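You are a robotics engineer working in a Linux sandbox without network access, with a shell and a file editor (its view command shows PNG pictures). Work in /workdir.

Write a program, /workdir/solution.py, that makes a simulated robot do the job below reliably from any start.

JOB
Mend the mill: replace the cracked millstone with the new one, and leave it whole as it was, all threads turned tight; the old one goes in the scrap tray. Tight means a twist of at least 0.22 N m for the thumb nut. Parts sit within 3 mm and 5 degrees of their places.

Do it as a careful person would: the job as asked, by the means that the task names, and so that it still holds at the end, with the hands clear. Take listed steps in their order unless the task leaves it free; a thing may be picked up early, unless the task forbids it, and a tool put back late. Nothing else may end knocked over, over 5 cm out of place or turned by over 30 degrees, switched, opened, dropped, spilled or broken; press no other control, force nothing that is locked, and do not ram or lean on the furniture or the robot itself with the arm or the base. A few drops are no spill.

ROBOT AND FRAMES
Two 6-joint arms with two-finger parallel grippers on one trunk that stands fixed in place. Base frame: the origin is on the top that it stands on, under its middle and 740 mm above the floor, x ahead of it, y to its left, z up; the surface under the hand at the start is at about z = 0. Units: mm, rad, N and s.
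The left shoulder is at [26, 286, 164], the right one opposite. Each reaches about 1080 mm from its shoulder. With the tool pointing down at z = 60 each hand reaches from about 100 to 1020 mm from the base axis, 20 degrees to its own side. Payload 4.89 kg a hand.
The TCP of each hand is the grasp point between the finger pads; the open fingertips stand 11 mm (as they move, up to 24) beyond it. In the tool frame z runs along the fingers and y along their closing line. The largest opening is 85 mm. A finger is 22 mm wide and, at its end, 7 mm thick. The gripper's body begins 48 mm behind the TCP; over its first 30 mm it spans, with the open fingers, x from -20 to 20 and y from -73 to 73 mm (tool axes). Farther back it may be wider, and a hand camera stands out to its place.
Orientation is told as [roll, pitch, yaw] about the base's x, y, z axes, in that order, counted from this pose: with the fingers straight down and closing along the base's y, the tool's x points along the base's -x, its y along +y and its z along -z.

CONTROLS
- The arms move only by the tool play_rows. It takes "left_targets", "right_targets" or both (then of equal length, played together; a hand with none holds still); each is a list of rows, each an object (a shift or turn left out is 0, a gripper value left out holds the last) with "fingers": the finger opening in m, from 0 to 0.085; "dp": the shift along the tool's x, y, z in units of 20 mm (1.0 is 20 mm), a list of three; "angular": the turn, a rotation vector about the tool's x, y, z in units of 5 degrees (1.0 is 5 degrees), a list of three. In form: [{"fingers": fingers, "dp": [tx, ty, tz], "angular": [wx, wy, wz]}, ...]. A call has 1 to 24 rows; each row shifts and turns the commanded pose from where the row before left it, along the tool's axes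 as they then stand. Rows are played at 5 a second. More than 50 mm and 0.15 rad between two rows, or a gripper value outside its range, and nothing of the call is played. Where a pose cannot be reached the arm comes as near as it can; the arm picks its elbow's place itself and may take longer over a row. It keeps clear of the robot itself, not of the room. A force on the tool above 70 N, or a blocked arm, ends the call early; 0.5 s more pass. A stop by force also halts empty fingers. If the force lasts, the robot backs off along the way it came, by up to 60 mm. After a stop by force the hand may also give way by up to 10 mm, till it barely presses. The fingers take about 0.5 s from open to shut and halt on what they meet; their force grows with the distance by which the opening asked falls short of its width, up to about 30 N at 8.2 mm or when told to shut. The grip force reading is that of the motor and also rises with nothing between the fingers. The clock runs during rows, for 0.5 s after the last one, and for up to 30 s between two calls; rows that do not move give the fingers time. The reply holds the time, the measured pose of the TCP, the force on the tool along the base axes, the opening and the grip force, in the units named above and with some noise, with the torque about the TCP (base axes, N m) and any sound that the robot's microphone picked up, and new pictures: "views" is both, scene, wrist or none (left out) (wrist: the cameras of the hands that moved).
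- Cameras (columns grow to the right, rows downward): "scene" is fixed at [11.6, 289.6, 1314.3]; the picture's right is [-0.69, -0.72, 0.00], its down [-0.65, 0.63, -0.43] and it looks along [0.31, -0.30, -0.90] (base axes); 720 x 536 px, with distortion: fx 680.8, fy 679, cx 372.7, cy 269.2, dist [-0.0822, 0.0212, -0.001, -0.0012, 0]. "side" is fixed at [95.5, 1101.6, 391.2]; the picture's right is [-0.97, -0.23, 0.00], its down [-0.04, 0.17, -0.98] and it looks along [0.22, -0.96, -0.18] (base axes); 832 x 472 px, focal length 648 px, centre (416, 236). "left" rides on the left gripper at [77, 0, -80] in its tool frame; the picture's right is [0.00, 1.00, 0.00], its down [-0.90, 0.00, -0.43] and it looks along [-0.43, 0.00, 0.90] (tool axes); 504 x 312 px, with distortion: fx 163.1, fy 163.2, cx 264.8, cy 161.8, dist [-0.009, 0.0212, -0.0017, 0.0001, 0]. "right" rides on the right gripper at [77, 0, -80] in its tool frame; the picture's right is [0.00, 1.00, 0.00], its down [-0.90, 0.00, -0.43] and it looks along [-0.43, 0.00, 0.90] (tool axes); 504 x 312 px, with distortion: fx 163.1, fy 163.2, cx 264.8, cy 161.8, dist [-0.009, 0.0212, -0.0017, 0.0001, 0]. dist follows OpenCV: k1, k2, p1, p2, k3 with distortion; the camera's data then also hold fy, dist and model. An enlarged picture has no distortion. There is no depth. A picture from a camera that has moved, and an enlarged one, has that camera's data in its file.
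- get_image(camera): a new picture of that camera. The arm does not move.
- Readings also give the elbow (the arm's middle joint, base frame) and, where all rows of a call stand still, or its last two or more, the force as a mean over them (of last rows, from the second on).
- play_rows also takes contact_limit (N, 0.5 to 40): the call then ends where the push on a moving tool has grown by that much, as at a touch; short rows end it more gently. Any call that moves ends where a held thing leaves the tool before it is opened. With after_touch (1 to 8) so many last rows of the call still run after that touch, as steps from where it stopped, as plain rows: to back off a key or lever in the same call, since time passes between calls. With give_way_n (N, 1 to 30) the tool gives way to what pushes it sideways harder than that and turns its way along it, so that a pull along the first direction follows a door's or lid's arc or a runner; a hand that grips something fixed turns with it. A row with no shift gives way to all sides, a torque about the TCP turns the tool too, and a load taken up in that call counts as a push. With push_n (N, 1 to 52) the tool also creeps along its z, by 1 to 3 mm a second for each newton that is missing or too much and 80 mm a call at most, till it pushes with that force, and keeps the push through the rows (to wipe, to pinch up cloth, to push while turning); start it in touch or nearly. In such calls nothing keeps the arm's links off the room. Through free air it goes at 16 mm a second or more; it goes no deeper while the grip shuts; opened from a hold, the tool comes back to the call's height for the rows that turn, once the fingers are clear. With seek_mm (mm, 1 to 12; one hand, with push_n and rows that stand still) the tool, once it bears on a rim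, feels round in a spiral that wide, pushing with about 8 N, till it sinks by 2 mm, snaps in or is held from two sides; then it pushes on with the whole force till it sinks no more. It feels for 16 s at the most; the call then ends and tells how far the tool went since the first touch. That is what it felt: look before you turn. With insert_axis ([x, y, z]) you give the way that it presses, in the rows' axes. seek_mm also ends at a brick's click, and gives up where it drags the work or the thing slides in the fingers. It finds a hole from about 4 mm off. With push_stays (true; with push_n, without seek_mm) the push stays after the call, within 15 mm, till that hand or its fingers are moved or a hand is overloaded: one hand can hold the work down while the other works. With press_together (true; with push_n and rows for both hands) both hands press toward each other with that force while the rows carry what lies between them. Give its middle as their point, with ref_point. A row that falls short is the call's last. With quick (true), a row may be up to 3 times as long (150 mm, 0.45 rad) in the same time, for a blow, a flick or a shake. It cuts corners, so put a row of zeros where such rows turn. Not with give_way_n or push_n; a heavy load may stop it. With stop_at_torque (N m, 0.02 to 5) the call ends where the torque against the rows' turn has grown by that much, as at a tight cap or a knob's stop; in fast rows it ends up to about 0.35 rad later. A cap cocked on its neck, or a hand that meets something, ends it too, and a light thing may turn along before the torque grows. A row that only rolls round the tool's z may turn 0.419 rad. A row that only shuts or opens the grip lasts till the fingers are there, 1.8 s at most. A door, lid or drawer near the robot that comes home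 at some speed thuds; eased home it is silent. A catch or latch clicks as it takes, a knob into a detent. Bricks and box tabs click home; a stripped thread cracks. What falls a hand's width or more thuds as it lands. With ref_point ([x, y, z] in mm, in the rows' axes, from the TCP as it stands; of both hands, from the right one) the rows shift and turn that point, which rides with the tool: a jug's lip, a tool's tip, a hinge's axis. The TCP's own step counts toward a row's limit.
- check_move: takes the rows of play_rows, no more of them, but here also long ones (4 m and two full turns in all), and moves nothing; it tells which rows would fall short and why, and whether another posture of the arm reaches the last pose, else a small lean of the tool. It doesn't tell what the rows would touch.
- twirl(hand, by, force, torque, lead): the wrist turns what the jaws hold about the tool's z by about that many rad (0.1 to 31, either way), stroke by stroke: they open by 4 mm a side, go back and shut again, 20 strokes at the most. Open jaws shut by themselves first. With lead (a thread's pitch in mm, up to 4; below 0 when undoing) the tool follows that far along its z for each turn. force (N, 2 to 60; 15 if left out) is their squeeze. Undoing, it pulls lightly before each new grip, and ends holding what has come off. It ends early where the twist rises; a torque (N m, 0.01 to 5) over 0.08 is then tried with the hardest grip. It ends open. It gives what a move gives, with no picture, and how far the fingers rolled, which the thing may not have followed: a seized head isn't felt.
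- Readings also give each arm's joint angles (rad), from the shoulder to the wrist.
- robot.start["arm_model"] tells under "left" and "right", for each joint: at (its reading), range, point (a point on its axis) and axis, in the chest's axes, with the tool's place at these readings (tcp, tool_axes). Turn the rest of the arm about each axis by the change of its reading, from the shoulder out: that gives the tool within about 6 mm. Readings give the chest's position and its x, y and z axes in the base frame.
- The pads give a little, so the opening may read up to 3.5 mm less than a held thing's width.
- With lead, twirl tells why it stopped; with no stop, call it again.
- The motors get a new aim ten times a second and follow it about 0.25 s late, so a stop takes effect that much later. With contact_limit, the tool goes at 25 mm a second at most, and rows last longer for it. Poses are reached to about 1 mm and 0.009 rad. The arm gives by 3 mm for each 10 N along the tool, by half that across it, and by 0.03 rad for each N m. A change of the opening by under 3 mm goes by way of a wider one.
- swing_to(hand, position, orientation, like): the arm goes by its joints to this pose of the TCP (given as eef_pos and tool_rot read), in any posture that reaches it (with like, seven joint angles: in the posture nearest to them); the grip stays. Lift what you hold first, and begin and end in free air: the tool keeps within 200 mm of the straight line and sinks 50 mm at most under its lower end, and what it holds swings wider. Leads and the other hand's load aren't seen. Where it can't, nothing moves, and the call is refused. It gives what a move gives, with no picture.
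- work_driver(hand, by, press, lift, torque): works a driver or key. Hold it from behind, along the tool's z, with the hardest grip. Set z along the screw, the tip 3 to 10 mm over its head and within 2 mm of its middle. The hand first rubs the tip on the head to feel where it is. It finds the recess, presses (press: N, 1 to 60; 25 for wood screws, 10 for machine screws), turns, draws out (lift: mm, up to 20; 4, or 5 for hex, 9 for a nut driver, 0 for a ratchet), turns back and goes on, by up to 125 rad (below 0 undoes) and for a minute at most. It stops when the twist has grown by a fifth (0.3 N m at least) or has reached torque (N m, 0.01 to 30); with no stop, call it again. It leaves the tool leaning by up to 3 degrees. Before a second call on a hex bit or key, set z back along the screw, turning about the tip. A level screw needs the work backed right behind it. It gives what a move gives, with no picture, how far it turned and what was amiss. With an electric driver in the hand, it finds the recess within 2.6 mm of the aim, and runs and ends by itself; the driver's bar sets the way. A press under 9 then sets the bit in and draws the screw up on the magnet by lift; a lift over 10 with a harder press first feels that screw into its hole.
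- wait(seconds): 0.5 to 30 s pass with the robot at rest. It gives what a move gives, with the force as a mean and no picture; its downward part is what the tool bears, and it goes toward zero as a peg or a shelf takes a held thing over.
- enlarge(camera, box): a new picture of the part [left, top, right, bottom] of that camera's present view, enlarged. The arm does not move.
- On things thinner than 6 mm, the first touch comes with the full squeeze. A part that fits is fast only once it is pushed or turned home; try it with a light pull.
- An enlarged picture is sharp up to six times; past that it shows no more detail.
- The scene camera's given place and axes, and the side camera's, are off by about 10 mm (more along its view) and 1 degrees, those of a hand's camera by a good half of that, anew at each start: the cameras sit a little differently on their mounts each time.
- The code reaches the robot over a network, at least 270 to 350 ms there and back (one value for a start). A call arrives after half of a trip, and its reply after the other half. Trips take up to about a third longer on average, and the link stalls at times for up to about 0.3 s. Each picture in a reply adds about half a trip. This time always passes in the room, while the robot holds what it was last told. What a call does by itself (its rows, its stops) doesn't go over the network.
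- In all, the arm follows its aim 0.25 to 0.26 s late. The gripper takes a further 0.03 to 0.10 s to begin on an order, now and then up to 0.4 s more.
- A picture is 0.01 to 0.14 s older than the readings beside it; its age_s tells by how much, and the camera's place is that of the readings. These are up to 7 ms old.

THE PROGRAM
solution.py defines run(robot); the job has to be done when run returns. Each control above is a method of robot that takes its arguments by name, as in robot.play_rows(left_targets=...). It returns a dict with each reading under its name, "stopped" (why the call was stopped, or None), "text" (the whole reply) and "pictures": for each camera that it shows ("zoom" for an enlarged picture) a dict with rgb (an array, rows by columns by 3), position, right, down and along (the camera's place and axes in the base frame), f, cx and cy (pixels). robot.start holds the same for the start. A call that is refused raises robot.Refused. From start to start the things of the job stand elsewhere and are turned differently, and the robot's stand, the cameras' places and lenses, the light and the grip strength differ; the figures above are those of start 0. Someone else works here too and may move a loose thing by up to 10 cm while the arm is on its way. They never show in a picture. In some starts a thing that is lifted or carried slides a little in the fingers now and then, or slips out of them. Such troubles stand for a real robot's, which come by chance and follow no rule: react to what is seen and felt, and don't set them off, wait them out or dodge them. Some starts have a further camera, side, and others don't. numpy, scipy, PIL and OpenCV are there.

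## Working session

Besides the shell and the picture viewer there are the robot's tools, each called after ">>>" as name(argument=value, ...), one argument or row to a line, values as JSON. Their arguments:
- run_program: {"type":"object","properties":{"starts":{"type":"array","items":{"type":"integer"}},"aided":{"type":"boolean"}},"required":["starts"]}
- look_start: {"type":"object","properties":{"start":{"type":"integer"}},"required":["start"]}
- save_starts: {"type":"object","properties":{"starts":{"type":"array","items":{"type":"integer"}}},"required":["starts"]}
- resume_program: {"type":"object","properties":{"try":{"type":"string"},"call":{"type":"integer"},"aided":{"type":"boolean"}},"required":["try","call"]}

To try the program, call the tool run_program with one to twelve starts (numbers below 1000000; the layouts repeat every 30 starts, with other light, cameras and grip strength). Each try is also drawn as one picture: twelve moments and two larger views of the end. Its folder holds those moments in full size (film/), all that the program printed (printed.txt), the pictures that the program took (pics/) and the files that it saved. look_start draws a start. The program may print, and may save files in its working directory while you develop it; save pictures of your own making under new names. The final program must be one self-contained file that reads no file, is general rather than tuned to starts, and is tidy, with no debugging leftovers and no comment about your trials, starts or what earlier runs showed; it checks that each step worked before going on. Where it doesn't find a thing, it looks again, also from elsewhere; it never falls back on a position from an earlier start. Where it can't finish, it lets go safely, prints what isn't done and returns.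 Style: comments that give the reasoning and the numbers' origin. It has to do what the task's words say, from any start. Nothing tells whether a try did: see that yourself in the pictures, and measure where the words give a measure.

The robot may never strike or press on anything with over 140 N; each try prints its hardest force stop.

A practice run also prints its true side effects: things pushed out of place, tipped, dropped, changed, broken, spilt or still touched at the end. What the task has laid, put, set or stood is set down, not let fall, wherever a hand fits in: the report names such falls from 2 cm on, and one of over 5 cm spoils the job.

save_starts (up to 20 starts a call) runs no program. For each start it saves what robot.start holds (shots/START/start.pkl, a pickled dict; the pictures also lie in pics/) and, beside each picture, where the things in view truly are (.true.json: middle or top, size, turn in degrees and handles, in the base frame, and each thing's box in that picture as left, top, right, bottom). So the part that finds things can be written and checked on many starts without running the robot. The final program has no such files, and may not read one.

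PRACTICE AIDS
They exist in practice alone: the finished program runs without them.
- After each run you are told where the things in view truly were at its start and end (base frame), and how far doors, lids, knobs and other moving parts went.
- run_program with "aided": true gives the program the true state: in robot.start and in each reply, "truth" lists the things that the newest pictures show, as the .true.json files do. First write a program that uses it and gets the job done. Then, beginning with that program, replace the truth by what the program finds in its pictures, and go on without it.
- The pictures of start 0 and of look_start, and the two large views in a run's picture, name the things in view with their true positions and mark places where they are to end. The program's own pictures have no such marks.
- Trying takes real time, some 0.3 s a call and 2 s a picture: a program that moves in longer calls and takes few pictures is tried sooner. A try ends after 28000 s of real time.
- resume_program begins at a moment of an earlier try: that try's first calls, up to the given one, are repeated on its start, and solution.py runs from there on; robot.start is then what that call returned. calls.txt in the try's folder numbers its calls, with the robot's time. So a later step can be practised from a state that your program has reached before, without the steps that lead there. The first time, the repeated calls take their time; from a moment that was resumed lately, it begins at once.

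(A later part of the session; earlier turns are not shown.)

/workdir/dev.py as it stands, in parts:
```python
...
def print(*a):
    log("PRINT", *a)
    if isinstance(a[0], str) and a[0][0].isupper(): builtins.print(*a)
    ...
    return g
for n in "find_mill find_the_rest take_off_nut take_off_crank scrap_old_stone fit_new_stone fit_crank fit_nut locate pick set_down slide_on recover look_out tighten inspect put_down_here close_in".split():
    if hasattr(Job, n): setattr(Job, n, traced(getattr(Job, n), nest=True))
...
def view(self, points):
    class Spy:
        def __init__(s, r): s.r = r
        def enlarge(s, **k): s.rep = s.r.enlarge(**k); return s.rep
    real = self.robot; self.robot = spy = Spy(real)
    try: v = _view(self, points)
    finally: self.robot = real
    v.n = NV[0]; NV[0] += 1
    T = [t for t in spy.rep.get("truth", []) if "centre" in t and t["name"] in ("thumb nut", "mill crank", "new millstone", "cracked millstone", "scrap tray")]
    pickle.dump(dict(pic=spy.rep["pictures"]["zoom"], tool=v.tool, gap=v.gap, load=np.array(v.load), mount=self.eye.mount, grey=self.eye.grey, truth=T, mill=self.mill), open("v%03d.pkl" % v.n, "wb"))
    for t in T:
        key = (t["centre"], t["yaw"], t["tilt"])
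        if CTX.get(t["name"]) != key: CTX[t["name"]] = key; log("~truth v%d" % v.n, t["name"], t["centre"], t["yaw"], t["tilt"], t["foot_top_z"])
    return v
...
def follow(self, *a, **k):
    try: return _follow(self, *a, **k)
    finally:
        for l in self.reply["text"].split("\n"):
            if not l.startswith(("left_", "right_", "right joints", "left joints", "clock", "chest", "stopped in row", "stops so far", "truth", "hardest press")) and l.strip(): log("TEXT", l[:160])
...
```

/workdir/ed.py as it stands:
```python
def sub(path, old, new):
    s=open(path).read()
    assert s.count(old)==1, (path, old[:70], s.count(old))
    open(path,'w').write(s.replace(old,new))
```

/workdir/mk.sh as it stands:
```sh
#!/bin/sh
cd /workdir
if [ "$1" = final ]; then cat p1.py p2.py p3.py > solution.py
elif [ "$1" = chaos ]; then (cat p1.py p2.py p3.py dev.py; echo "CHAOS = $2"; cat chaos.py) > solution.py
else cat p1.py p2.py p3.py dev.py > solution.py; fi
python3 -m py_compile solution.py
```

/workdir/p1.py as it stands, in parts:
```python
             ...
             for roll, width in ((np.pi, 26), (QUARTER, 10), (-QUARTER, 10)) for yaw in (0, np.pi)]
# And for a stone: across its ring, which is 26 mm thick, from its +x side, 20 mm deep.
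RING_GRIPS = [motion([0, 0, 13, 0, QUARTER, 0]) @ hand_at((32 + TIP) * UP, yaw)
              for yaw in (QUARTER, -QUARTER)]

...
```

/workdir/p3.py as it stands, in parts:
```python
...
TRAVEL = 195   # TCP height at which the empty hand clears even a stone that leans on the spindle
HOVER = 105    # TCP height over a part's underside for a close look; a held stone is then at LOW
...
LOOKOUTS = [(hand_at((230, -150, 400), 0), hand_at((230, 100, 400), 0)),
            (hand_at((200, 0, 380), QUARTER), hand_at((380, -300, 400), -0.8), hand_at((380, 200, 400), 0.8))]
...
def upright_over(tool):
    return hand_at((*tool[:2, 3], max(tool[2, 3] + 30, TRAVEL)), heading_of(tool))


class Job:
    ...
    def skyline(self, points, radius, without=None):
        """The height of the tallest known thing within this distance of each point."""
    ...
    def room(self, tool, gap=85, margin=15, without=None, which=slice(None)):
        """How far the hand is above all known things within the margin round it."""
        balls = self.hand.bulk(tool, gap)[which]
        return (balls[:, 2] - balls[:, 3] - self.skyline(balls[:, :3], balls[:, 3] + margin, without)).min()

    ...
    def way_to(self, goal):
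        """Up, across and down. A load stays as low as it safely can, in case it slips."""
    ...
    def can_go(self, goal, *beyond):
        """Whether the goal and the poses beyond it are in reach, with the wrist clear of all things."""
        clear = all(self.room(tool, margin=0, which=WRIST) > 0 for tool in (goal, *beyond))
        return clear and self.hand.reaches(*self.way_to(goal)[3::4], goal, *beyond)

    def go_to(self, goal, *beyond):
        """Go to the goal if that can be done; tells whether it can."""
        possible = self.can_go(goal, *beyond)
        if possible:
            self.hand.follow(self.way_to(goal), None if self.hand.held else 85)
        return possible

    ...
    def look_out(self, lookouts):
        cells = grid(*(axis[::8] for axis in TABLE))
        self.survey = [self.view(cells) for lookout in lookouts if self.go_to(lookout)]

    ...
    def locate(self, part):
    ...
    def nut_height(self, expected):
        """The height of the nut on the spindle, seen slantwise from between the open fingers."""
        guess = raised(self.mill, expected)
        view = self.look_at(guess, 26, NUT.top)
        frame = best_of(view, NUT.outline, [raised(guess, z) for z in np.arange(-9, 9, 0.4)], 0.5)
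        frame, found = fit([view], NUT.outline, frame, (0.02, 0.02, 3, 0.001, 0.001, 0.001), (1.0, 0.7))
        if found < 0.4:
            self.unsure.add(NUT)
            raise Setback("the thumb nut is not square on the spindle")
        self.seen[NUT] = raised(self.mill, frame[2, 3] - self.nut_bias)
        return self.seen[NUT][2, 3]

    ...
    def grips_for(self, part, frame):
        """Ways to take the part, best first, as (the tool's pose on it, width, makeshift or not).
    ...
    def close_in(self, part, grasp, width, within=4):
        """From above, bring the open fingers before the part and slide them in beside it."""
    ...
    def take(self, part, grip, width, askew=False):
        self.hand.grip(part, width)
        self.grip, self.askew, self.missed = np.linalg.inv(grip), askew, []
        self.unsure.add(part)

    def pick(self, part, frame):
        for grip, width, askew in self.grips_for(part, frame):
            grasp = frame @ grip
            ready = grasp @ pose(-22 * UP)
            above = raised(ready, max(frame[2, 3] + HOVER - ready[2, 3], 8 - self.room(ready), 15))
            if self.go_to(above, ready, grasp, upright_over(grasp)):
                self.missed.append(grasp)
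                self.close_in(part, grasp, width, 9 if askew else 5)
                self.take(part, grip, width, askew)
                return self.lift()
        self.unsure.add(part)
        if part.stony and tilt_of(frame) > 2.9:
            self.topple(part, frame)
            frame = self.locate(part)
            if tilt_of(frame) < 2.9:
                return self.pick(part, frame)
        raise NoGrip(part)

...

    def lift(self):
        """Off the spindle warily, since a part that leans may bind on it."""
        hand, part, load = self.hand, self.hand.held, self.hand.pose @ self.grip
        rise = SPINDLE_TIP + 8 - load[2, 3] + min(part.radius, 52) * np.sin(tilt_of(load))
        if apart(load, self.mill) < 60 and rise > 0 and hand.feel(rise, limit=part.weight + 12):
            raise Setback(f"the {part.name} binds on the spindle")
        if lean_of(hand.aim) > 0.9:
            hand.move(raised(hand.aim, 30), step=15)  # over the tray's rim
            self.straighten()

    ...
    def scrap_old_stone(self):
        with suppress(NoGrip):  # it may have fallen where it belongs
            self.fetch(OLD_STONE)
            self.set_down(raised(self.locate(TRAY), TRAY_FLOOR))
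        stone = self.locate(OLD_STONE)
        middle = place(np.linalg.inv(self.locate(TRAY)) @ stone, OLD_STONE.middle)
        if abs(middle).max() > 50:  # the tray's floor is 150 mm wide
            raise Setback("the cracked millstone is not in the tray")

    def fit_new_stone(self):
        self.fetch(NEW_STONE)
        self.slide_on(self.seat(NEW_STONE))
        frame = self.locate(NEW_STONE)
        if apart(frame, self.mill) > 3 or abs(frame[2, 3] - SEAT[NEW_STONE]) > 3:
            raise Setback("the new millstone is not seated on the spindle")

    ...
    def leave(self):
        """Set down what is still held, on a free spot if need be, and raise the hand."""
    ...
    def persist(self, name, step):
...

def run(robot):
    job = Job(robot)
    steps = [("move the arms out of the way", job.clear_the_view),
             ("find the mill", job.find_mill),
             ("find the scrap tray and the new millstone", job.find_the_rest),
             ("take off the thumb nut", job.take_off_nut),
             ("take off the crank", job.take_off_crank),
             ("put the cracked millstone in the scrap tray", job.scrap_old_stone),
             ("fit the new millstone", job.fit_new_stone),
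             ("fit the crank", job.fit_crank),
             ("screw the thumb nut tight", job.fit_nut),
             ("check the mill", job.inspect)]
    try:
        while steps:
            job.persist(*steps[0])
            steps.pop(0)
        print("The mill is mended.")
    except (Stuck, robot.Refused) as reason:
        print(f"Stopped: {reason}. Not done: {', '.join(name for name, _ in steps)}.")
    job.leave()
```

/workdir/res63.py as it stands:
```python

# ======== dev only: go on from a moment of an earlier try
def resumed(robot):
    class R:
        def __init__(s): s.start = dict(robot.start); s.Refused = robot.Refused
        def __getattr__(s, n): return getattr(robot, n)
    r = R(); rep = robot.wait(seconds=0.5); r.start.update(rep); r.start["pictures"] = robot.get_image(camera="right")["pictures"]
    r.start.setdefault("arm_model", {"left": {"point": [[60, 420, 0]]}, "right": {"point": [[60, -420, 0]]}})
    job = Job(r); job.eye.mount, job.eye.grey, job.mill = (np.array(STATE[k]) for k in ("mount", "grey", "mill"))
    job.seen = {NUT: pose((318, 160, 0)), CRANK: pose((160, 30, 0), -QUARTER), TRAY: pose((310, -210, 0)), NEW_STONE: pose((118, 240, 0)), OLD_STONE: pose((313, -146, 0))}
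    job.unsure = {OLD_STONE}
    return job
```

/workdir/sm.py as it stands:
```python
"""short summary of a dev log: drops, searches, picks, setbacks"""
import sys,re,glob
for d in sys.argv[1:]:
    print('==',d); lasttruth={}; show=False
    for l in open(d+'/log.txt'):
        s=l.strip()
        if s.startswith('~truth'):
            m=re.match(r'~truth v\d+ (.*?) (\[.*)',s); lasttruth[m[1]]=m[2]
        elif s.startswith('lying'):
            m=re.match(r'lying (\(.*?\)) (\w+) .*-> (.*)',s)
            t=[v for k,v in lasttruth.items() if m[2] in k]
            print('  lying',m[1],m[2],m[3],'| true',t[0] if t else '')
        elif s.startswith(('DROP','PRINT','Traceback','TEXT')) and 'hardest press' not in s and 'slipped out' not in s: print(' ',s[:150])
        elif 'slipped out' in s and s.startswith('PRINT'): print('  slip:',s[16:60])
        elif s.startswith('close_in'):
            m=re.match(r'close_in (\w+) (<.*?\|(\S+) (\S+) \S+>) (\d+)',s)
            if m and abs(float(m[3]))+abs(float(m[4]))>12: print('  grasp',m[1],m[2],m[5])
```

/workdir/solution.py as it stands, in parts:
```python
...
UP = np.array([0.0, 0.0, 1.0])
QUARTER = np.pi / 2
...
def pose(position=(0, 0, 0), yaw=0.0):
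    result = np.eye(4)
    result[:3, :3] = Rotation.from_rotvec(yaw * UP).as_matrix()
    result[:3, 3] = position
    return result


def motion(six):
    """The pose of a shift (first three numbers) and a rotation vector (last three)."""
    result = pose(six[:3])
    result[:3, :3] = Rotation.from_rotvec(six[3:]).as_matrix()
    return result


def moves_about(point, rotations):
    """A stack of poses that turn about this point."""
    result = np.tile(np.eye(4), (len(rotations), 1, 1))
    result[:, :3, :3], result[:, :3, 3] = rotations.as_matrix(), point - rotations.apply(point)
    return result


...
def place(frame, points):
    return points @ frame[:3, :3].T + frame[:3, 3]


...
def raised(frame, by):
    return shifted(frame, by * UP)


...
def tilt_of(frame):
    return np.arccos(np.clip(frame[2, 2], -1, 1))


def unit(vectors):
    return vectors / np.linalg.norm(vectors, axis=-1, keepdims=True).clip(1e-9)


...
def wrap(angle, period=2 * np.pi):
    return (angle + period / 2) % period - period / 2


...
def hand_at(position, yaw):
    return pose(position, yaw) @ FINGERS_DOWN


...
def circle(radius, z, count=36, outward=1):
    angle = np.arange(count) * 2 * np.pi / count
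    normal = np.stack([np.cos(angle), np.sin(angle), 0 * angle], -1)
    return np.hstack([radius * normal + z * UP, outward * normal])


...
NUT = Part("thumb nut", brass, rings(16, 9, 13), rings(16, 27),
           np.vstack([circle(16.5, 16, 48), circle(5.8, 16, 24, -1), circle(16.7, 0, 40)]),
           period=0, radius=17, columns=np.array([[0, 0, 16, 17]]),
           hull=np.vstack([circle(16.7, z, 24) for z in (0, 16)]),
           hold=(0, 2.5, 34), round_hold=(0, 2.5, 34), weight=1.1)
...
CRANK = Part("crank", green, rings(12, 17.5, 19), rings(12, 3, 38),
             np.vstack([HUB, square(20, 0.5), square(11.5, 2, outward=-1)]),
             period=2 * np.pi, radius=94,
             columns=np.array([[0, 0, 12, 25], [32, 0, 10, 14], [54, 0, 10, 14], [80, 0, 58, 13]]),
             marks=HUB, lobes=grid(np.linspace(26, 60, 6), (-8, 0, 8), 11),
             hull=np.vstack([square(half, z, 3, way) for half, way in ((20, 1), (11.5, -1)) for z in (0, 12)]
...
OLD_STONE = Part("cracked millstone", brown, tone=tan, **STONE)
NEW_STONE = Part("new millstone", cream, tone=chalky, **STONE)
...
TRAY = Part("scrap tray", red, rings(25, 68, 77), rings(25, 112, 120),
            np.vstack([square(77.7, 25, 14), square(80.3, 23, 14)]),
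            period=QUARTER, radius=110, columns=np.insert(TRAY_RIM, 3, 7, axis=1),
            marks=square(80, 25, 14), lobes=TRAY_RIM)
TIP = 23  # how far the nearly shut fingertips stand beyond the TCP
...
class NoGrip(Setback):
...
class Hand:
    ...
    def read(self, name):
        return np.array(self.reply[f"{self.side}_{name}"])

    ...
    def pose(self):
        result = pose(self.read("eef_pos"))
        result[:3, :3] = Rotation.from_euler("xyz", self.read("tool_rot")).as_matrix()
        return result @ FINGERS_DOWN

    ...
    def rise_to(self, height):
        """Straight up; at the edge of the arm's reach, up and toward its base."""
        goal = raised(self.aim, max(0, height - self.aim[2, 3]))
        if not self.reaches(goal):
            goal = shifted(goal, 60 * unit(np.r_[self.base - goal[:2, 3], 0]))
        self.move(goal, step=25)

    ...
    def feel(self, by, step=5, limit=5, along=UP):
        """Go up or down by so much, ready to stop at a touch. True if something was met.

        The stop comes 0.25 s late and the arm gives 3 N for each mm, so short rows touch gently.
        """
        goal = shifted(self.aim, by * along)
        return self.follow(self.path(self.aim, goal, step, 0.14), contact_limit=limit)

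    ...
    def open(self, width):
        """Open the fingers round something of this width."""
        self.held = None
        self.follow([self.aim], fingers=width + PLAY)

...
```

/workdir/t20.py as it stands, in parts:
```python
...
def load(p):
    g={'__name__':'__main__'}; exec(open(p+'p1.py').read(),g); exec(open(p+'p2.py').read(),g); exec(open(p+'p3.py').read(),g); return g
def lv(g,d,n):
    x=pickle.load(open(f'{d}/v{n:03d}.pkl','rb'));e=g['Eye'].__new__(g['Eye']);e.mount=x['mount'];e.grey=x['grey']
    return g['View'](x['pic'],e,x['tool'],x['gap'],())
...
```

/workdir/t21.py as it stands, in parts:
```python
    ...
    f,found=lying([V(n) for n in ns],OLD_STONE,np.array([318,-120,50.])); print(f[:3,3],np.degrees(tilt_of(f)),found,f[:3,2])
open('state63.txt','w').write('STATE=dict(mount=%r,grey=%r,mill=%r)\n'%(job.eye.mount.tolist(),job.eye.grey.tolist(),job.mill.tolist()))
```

```bash
cd /workdir && python3 - <<'E'
s=open('p3.py').read()
a=s.index('    def pick(self, part, frame):'); b=s.index('    def lift(self):')
s=s[:a]+'''    def approach(self, part, frame):
        """The best of those ways that is in reach, led by the pose to come down from; or None."""
        for grip, width, askew in self.grips_for(part, frame):
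            grasp = frame @ grip
            ready = grasp @ pose(-22 * UP)
            above = raised(ready, max(frame[2, 3] + HOVER - ready[2, 3], 8 - self.room(ready), 15))
            if self.can_go(above, ready, grasp, upright_over(grasp)):
                return above, grip, width, askew
        return None

    def pick(self, part, frame):
        self.unsure.add(part)
        way = self.approach(part, frame)
        if way is None and part.stony and tilt_of(frame) > 2.3 and self.topple(part, frame):
            frame = self.locate(part)
            way = self.approach(part, frame)
        if way is None:
            raise NoGrip(part)
        above, grip, width, askew = way
        self.hand.follow(self.way_to(above), 85)
        self.missed.append(frame @ grip)
        self.close_in(part, frame @ grip, width, 9 if askew else 5)
        self.take(part, grip, width, askew)
        self.lift()

    def topple(self, part, frame):
        """Upside down, a stone stands on its hub (50 mm high, 22 wide) or leans over the hub's edge
        by 0.52 rad. Press it over so that the hand can get at its raised side, if there is a way."""
        hand = self.hand
        foot = place(frame, 50 * UP) - 11 * np.sin(tilt_of(frame)) * UP
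        level = pose(foot) @ motion([0, 0, 50, np.pi, 0, 0])
        for way in sorted(circle(1, 0, 12)[:, :3], key=lambda way: way @ frame[:3, 2]):
            leaning = moves_about(foot + 11 * way, Rotation.from_rotvec([0.52 * np.cross(UP, way)]))[0] @ level
            if self.skyline(foot + 60 * way, 15, part) > foot[2] + 8 or not self.approach(part, leaning):
                continue
            # The fingertips follow a spot on the ring; straight down, their friction would lock it.
            first, *rest = (place(at, 41 * unit(way @ at[:3, :3] * (1, 1, 0))) + TIP * UP
                            for at in (frame, level, leaning))
            if self.go_to(hand_at(first + 15 * UP, wrap(np.arctan2(way[1], way[0]) + QUARTER, np.pi))):
                hand.follow([hand.aim], fingers=0)
                hand.feel(-25, step=3, limit=4)
                for goal in rest:
                    by = goal - hand.aim[:3, 3]
                    hand.feel(np.linalg.norm(by), step=3, limit=15, along=unit(by))
                hand.rise_to(TRAVEL)
                return True
        return False

'''+s[b:]
open('p3.py','w').write(s)
E
awk 'length>110{print NR": "$0}' p3.py
cat > mkres.py <<'E'
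"""python3 mkres.py runs/DIR view part step : a build that goes on from the moment of that view"""
import sys,pickle,re,os,numpy as np
d,n,part,step=sys.argv[1],int(sys.argv[2]),sys.argv[3],sys.argv[4]
x=pickle.load(open(f'{d}/v{n:03d}.pkl','rb')); T={}
for k in range(n+1):
    for t in pickle.load(open(f'{d}/v{k:03d}.pkl','rb'))['truth']: T[t['name']]=t
def P(name,z):
    t=T[name]; c=np.array(t['centre'][:2]); yaw=np.radians(t['yaw'])
    if name=='mill crank': c=c-36*np.array([np.cos(yaw),np.sin(yaw)])
    return 'pose((%.1f,%.1f,%.1f),%.3f)'%(*c,z,yaw)
os.system('./mk.sh')
src=open('res63.py').read()
seen='{NUT:%s,CRANK:%s,TRAY:%s,NEW_STONE:%s,OLD_STONE:%s}'%(P('thumb nut',0),P('mill crank',0),P('scrap tray',0),P('new millstone',0),P('cracked millstone',0))
src=re.sub(r'job.seen = .*','job.seen = '+seen,src).replace('{OLD_STONE}','{%s}'%part)
open('solution.py','a').write('STATE=dict(mount=%r,grey=%r,mill=%r)\n'%(x['mount'].tolist(),x['grey'].tolist(),x['mill'].tolist())+src+'''
def run(robot):
    job = resumed(robot)
    job.look_out(LOOKOUTS[0])
    for step in %r.split(','): job.persist("go on", getattr(job, step))
    job.leave()
'''%step)
print('call',[l.split()[0] for l in open(d+'/calls.txt') if 'enlarge' in l][n])
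E
python3 mkres.py runs/039_start26 24 NEW_STONE fit_new_stone; sed -i 's/"find_mill find_the_rest/"topple find_mill find_the_rest/' dev.py
```

```text
404:             leaning = moves_about(foot + 11 * way, Rotation.from_rotvec([0.52 * np.cross(UP, way)]))[0] @ level
call 185
```

```bash
cd /workdir && python3 - <<'E'
from ed import sub
sub('p3.py','''            leaning = moves_about(foot + 11 * way, Rotation.from_rotvec([0.52 * np.cross(UP, way)]))[0] @ level
''','''            tip_over = Rotation.from_rotvec([0.52 * np.cross(UP, way)])
            leaning = moves_about(foot + 11 * way, tip_over)[0] @ level
''')
E
python3 mkres.py runs/039_start26 24 NEW_STONE fit_new_stone
```

```text
call 185
```

>>> resume_program(
  try="runs/039_start26",
  call=185,
  aided=true,
)

```text
start 26: the program crashed; ended at 1126 s after 447 calls; force stops 0; side effects: none; picture: runs/040_start26/film.png
truly, at the start (base frame, mm): new millstone middle [282.0, 200.0, 25.0], turned -63.0 degrees; mill crank middle [371.0, -46.0, 113.0], turned -90.0 degrees; thumb nut middle [370.0, -10.0, 104.0], turned -90.0 degrees; cracked millstone middle [370.0, -10.0, 71.0], turned -90.0 degrees; scrap tray top [291.0, -239.0, 4.0], turned -119.0 degrees; press spindle middle [430.0, 315.0, 56.0], turned -90.0 degrees; leaflet middle [613.0, -64.0, 133.0], turned -87.0 degrees; spindle holder middle [430.0, 315.0, 18.0], turned -90.0 degrees; scrap tray middle [291.0, -239.0, 13.0], turned -119.0 degrees; wing nut middle [336.0, 335.0, 12.0], turned -50.0 degrees; pressing block middle [430.0, 420.0, 18.0], turned -90.0 degrees
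truly, at the end (base frame, mm): new millstone middle [408.0, 205.0, 26.0], turned 47.0 degrees; mill crank middle [196.0, 65.0, 29.0], turned -134.0 degrees; thumb nut middle [215.0, -11.0, 8.0], turned 157.0 degrees; cracked millstone middle [293.0, -240.0, 29.0], turned -119.0 degrees; scrap tray top [291.0, -239.0, 4.0], turned -119.0 degrees; press spindle middle [430.0, 315.0, 56.0], turned -90.0 degrees; spindle holder middle [430.0, 315.0, 18.0], turned -90.0 degrees; wing nut middle [336.0, 335.0, 12.0], turned -50.0 degrees; pressing block middle [430.0, 420.0, 18.0], turned -90.0 degrees; wing nut middle [336.0, 420.0, 12.0], turned -90.0 degrees; cross beam middle [246.0, 400.0, 14.0], turned -87.0 degrees; leaflet middle [613.0, -64.0, 133.0], turned -87.0 degrees
Could not go on: the new millstone lies where the fingers cannot take it.
Could not go on: the new millstone lies where the fingers cannot take it.
Could not go on: the new millstone lies where the fingers cannot take it.
Could not go on: the new millstone lies where the fingers cannot take it.
Could not go on: the new millstone lies where the fingers cannot take it.
Could not go on: the new millstone lies where the fingers cannot take it.
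Could not go on: the new millstone lies where the fingers cannot take it.
Could not go on: the new millstone lies where the fingers cannot take it.
Could not go on: the new millstone lies where the fingers cannot take it.
Could not go on: the new millstone lies where the fingers cannot take it.
Traceback (most recent call last):
  File "solution.py", line 1740, in run
    for step in 'fit_new_stone'.split(','): job.persist("go on", getattr(job, step))
                                            ~~~~~~~~~~~^^^^^^^^^^^^^^^^^^^^^^^^^^^^^
  File "solution.py", line 1608, in persist
    raise Stuck("ten tries failed")
<run_path>.Stuck: ten tries failed
```

```bash
cd /workdir && grep -v "~truth" runs/040_start26/log.txt | cut -c1-130 | sed -n 1,40p | awk '/unreachable/{n++; if(n%3) next} {print}'
```

```text
 look_out (<230.0 -150.0 400.0|0.0 0.0 0.0> <230.0 100.0 400.0|0.0 0.0 0.0>)  [t329 <393.0 188.7 193.9|0.2 0.2 90.2> F[1. 0. 0.] g
 fit_new_stone   [t338 <228.4 99.8 400.8|0.2 -0.2 -0.1> F[1. 0. 0.] g84.9]
   locate new  [t338 <228.4 99.8 400.8|0.2 -0.2 -0.1> F[1. 0. 0.] g84.9]
     lying (v4 v5 v6) new [416. 207.  26.] -> (<415.1 214.5 49.4|21.0 20.1 99.5> 0.77 0.65)
   pick new <415.1 214.5 49.4|21.0 20.1 99.5>  [t360 <416.2 207.1 194.8|-0.1 0.0 90.1> F[-0.  1. -0.] g84.9]
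     topple new <415.1 214.5 49.4|21.0 20.1 99.5>  [t360 <416.2 207.1 194.8|-0.1 0.0 90.1> F[-0.  1. -0.] g84.9]
       feel -25 step=3 limit=4 -> True t378 <450.2 229.7 57.5|0.4 0.0 -59.9> F[1. 0. 1.] g0.0
       feel 24.51 step=3 limit=15 along=[-0.53 -0.55  0.64] -> False t380 <436.5 216.4 73.4|0.4 0.0 -59.9> F[-0.  0. -0.] g0.0
       feel 29.98 step=3 limit=15 along=[ 0.6   0.35 -0.72] -> False t383 <454.9 226.9 54.2|0.4 -0.1 -59.9> F[0. 0. 5.] g0.0
     locate new  [t386 <453.5 227.3 194.4|0.4 0.0 -59.9> F[-0. -1.  0.] g0.0]
       lying (v9 v10 v11) new [417.12 210.51  26.  ] -> (<415.4 214.6 48.9|20.6 -20.3 -176.3> 0.79 0.66)
     !! pick NoGrip('the new millstone lies where the fingers cannot take it') t406 <417.8 210.3 194.0|-0.1 -0.2 90.3> F[ 1. -0.  
   !! fit_new_stone NoGrip('the new millstone lies where the fingers cannot take it') t406 <417.8 210.3 194.0|-0.1 -0.2 90.3> F[ 1
 PRINT Could not go on: the new millstone lies where the fingers cannot take it.
 recover the new millstone lies where the fingers cannot take it  [t406 <417.8 210.3 194.0|-0.1 -0.2 90.3> F[ 1. -0.  0.] g84.6]
 fit_new_stone   [t419 <417.7 210.3 219.4|-0.1 -0.2 90.1> F[ 0. -0. -1.] g84.6]
   locate new  [t419 <417.7 210.3 219.4|-0.1 -0.2 90.1> F[ 0. -0. -1.] g84.6]
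     lying (v14 v15 v16) new [417.43 210.58  26.  ] -> (<415.5 214.7 48.6|-20.8 -20.3 -81.7> 0.76 0.65)
   pick new <415.5 214.7 48.6|-20.8 -20.3 -81.7>  [t440 <417.5 210.2 193.8|-0.1 0.0 90.2> F[ 0. -1.  0.] g84.6]
     unreachable <360.8 228.7 195.0|0.0 0.0 74.7>
     topple new <415.5 214.7 48.6|-20.8 -20.3 -81.7>  [t440 <417.5 210.2 193.8|-0.1 0.0 90.2> F[ 0. -1.  0.] g84.6]
       feel -25 step=3 limit=4 -> True t459 <449.5 230.6 57.5|0.2 0.0 -59.6> F[0. 0. 1.] g0.0
       feel 24.02 step=3 limit=15 along=[-0.55 -0.56  0.62] -> False t462 <436.7 216.7 73.2|0.2 0.1 -59.7> F[-0. -0.  0.] g0.0
       feel 29.98 step=3 limit=15 along=[ 0.6   0.35 -0.72] -> False t465 <455.2 227.6 53.4|0.2 -0.1 -59.7> F[ 2. -1.  6.] g0.0
     locate new  [t468 <451.2 227.3 194.9|0.2 0.0 -59.7> F[-0. -0. -1.] g0.0]
       lying (v19 v20 v21) new [417.49 210.67  26.  ] -> (<415.8 214.8 48.8|-28.8 3.8 -32.2> 0.73 0.65)
     !! pick NoGrip('the new millstone lies where the fingers cannot take it') t488 <418.0 210.3 194.0|-0.5 -0.4 90.3> F[0. 1. 1.]
   !! fit_new_stone NoGrip('the new millstone lies where the fingers cannot take it') t488 <418.0 210.3 194.0|-0.5 -0.4 90.3> F[0.
 PRINT Could not go on: the new millstone lies where the fingers cannot take it.
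 recover the new millstone lies where the fingers cannot take it  [t488 <418.0 210.3 194.0|-0.5 -0.4 90.3> F[0. 1. 1.] g84.8]
 fit_new_stone   [t500 <417.6 210.3 218.2|-0.4 -0.4 90.1> F[-1.  0.  0.] g84.8]
   locate new  [t500 <417.6 210.3 218.2|-0.4 -0.4 90.1> F[-1.  0.  0.] g84.8]
     lying (v24 v25 v26) new [417.76 210.82  26.  ] -> (<415.5 214.8 49.4|24.8 -14.9 169.9> 0.77 0.63)
   pick new <415.5 214.8 49.4|24.8 -14.9 169.9>  [t523 <417.9 210.2 192.9|0.0 -0.4 90.2> F[-1.  0.  0.] g84.8]
     topple new <415.5 214.8 49.4|24.8 -14.9 169.9>  [t523 <417.9 210.2 192.9|0.0 -0.4 90.2> F[-1.  0.  0.] g84.8]
       feel -25 step=3 limit=4 -> True t541 <451.0 230.6 57.0|0.3 0.1 -59.6> F[ 0. -0. -0.] g0.0
```

```bash
cd /workdir && python3 - <<'E'
from ed import sub
sub('p1.py','''# And for a stone: across its ring, which is 26 mm thick, from its +x side, 20 mm deep.
RING_GRIPS = [motion([0, 0, 13, 0, QUARTER, 0]) @ hand_at((32 + TIP) * UP, yaw)
              for yaw in (QUARTER, -QUARTER)]''','''# And for an upside-down stone: across its ring, which is 26 mm thick, from its +x side, 20 mm deep.
# Coming 0.12 rad steeper than the ring lies keeps the wrist off the table.
RING_GRIPS = [motion([42, 0, 13, 0, QUARTER + 0.12, 0]) @ hand_at((TIP - 10) * UP, yaw)
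              for yaw in (QUARTER, -QUARTER)]''')
sub('p3.py','''        """Upside down, a stone stands on its hub (50 mm high, 22 wide) or leans over the hub's edge
        by 0.52 rad. Press it over so that the hand can get at its raised side, if there is a way."""
''','''        """Upside down, a stone stands on its hub (50 mm high, 22 square) or leans over one of the hub's
        edges by 0.52 rad. Press it over so that the hand can get at its raised side, if it can be done."""
''')
sub('p3.py','''        for way in sorted(circle(1, 0, 12)[:, :3], key=lambda way: way @ frame[:3, 2]):
''','''        for turn in (2, 1, 3, 0):
            way = place(pose(yaw=turn * QUARTER), unit(frame[:3, 2] * (-1, -1, 0)))
''')
E
python3 mkres.py runs/039_start26 24 NEW_STONE fit_new_stone; sed -i 's/for _ in range(10):\(.*\)$/for _ in range(4):\1/' solution.py
```

```text
call 185
```

>>> resume_program(
  try="runs/039_start26",
  call=185,
  aided=true,
)

```text
start 26: the program ran to its end; ended at 488 s after 89 calls; force stops 0; side effects: none; picture: runs/041_start26/film.png
truly, at the start (base frame, mm): new millstone middle [282.0, 200.0, 25.0], turned -63.0 degrees; mill crank middle [371.0, -46.0, 113.0], turned -90.0 degrees; thumb nut middle [370.0, -10.0, 104.0], turned -90.0 degrees; cracked millstone middle [370.0, -10.0, 71.0], turned -90.0 degrees; scrap tray top [291.0, -239.0, 4.0], turned -119.0 degrees; press spindle middle [430.0, 315.0, 56.0], turned -90.0 degrees; leaflet middle [613.0, -64.0, 133.0], turned -87.0 degrees; spindle holder middle [430.0, 315.0, 18.0], turned -90.0 degrees; scrap tray middle [291.0, -239.0, 13.0], turned -119.0 degrees; wing nut middle [336.0, 335.0, 12.0], turned -50.0 degrees; pressing block middle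 [430.0, 420.0, 18.0], turned -90.0 degrees
truly, at the end (base frame, mm): new millstone middle [371.0, -10.0, 71.0], turned -90.0 degrees; mill crank middle [196.0, 65.0, 29.0], turned -134.0 degrees; thumb nut middle [215.0, -11.0, 8.0], turned 157.0 degrees; cracked millstone middle [293.0, -240.0, 29.0], turned -119.0 degrees; scrap tray top [291.0, -239.0, 4.0], turned -119.0 degrees; leaflet middle [613.0, -64.0, 133.0], turned -87.0 degrees; scrap tray middle [291.0, -239.0, 13.0], turned -119.0 degrees; press spindle middle [430.0, 315.0, 56.0], turned -90.0 degrees; spindle holder middle [430.0, 315.0, 18.0], turned -90.0 degrees
```

```bash
cd /workdir && python3 sm.py runs/041_start26 | cut -c1-150; python3 sm.py runs/039_start20 | cut -c1-170 | sed -n 10,14p; python3 mkres.py runs/039_start9 16 OLD_STONE scrap_old_stone; sed -i 's/for _ in range(10):\(.*\)$/for _ in range(4):\1/' solution.py
```

```text
== runs/041_start26
  lying (v4 v5 v6) new (<415.3 214.9 49.6|-20.4 -20.1 -81.5> 0.77 0.61) | true [408.0, 205.0, 26.0] 51.0 151 [-21.0, 74.0]
  grasp new <359.5 214.1 55.7|64.6 -21.8 -86.7> 26
  lying (v9 v10 v11) new (<372.7 165.9 1.8|y134 t0> 0.90 0.80) | true [373.0, 166.0, 25.0] -47.0 0 [0.0, 50.0]
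  DROP new <293.8 102.3 121.9|y95 t0> d=68
  slip: fit the new millstone: the new millstone sli
  lying (v31 v32 v33) new (<302.1 233.4 50.2|4.1 28.3 119.7> 0.80 0.74) | true [306.0, 222.0, 26.0] 20.0 151 [-21.0, 74.0]
  PRINT Could not fit the new millstone: the new millstone lies where the fingers cannot take it.
  lying (v36 v37 v38) new (<301.6 233.5 50.6|-27.1 -9.6 2.6> 0.80 0.62) | true [306.0, 222.0, 26.0] 20.0 151 [-21.0, 74.0]
call 144
```

>>> resume_program(
  try="runs/039_start9",
  call=144,
  aided=true,
)

```text
start 9: the program ran to its end; ended at 431 s after 116 calls; force stops 0; side effects: none; picture: runs/042_start9/film.png
truly, at the start (base frame, mm): new millstone middle [317.0, 220.0, 25.0], turned 141.0 degrees; mill crank middle [371.0, 4.0, 113.0], turned -90.0 degrees; thumb nut middle [370.0, 40.0, 104.0], turned -90.0 degrees; cracked millstone middle [370.0, 40.0, 71.0], turned -90.0 degrees; scrap tray top [342.0, -199.0, 4.0], turned -56.0 degrees; press spindle middle [430.0, 365.0, 56.0], turned -90.0 degrees; leaflet middle [622.0, 83.0, 133.0], turned -96.0 degrees; spindle holder middle [430.0, 365.0, 18.0], turned -90.0 degrees; scrap tray middle [342.0, -199.0, 13.0], turned -56.0 degrees; pressing block middle [430.0, 470.0, 18.0], turned -90.0 degrees; wing nut middle [336.0, 385.0, 12.0], turned -50.0 degrees; wing nut middle [336.0, 470.0, 12.0], turned -90.0 degrees
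truly, at the end (base frame, mm): new millstone middle [317.0, 220.0, 25.0], turned 141.0 degrees; mill crank middle [215.0, -83.0, 29.0], turned -89.0 degrees; thumb nut middle [215.0, 39.0, 8.0], turned 153.0 degrees; cracked millstone middle [359.0, -369.0, 29.0], turned -76.0 degrees; scrap tray top [359.0, -370.0, 4.0], turned -75.0 degrees; scrap tray middle [359.0, -370.0, 13.0], turned -75.0 degrees
```

```bash
cd /workdir && python3 sm.py runs/042_start9 | cut -c1-150; grep "feel\|topple" runs/042_start9/log.txt | cut -c1-130 | head -9; python3 mkres.py runs/039_start20 33 NEW_STONE fit_new_stone; sed -i 's/for _ in range(10):\(.*\)$/for _ in range(4):\1/' solution.py
```

```text
== runs/042_start9
  lying (v4 v5 v6) cracked (<344.1 -228.8 50.9|0.7 0.9 151.0> 0.82 0.77) | true [344.0, -229.0, 25.0] 39.0 179 [-1.0, 52.0]
  lying (v9 v10 v11) cracked (<329.7 -244.7 48.3|-13.4 -26.3 75.8> 0.85 0.83) | true [338.0, -236.0, 26.0] 48.0 151 [-21.0, 74.0]
  grasp cracked <352.3 -195.8 64.0|-54.9 -8.3 -27.3> 26
  lying (v14 v15 v16) cracked (<311.5 -153.0 0.8|y27 t1> 0.80 1.03) | true [311.0, -153.0, 25.0] -65.0 0 [0.0, 50.0]
     topple cracked <344.1 -228.8 50.9|0.7 0.9 151.0>  [t273 <341.1 -232.9 195.2|0.0 0.2 89.7> F[-0.  0.  0.] g85.0]
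       feel -25 step=3 limit=4 -> True t292 <307.3 -245.6 74.3|0.3 0.0 -65.4> F[0. 1. 1.] g0.0
       feel 1.19 step=3 limit=15 along=[ 0.36 -0.78 -0.51] -> False t294 <307.0 -246.5 74.1|0.3 0.1 -65.4> F[-2.  1.  1.] g0.0
       feel 29.98 step=3 limit=15 along=[-0.63 -0.29 -0.72] -> False t296 <287.9 -254.5 52.6|0.2 0.0 -65.4> F[-1. -0.  4.] g0.0
       feel -76.78  -> False t338 <358.9 -178.7 76.0|-54.7 -8.4 -27.5> F[0. 1. 0.] g41.0
       feel 22 along=[-0.3  -0.77 -0.57] -> False t342 <352.5 -195.0 63.6|-54.7 -8.4 -27.5> F[ 0.  0. -1.] g41.0
       feel -111.80 step=3 limit=11.40 -> True t360 <317.3 -180.3 74.3|54.7 0.1 7.9> F[ 0.  0. -5.] g25.8
       feel -19.50  -> False t399 <310.4 -152.5 83.1|0.1 0.1 24.2> F[ 0.  0. -0.] g36.7
       feel 22 along=[ 0. -0. -1.] -> False t403 <310.2 -153.2 64.5|-0.3 -0.1 24.2> F[-0.  0.  0.] g36.7
call 242
```

```bash
cd /workdir && cat mk.sh && wc -l p1.py p2.py p3.py && ls runs | tail -8
```

```text
#!/bin/sh
cd /workdir
if [ "$1" = final ]; then cat p1.py p2.py p3.py > solution.py
elif [ "$1" = chaos ]; then (cat p1.py p2.py p3.py dev.py; echo "CHAOS = $2"; cat chaos.py) > solution.py
else cat p1.py p2.py p3.py dev.py > solution.py; fi
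python3 -m py_compile solution.py
  595 p1.py
  197 p2.py
  840 p3.py
 1632 total
039_start26
039_start27
039_start28
039_start3
039_start9
040_start26
041_start26
042_start9
```

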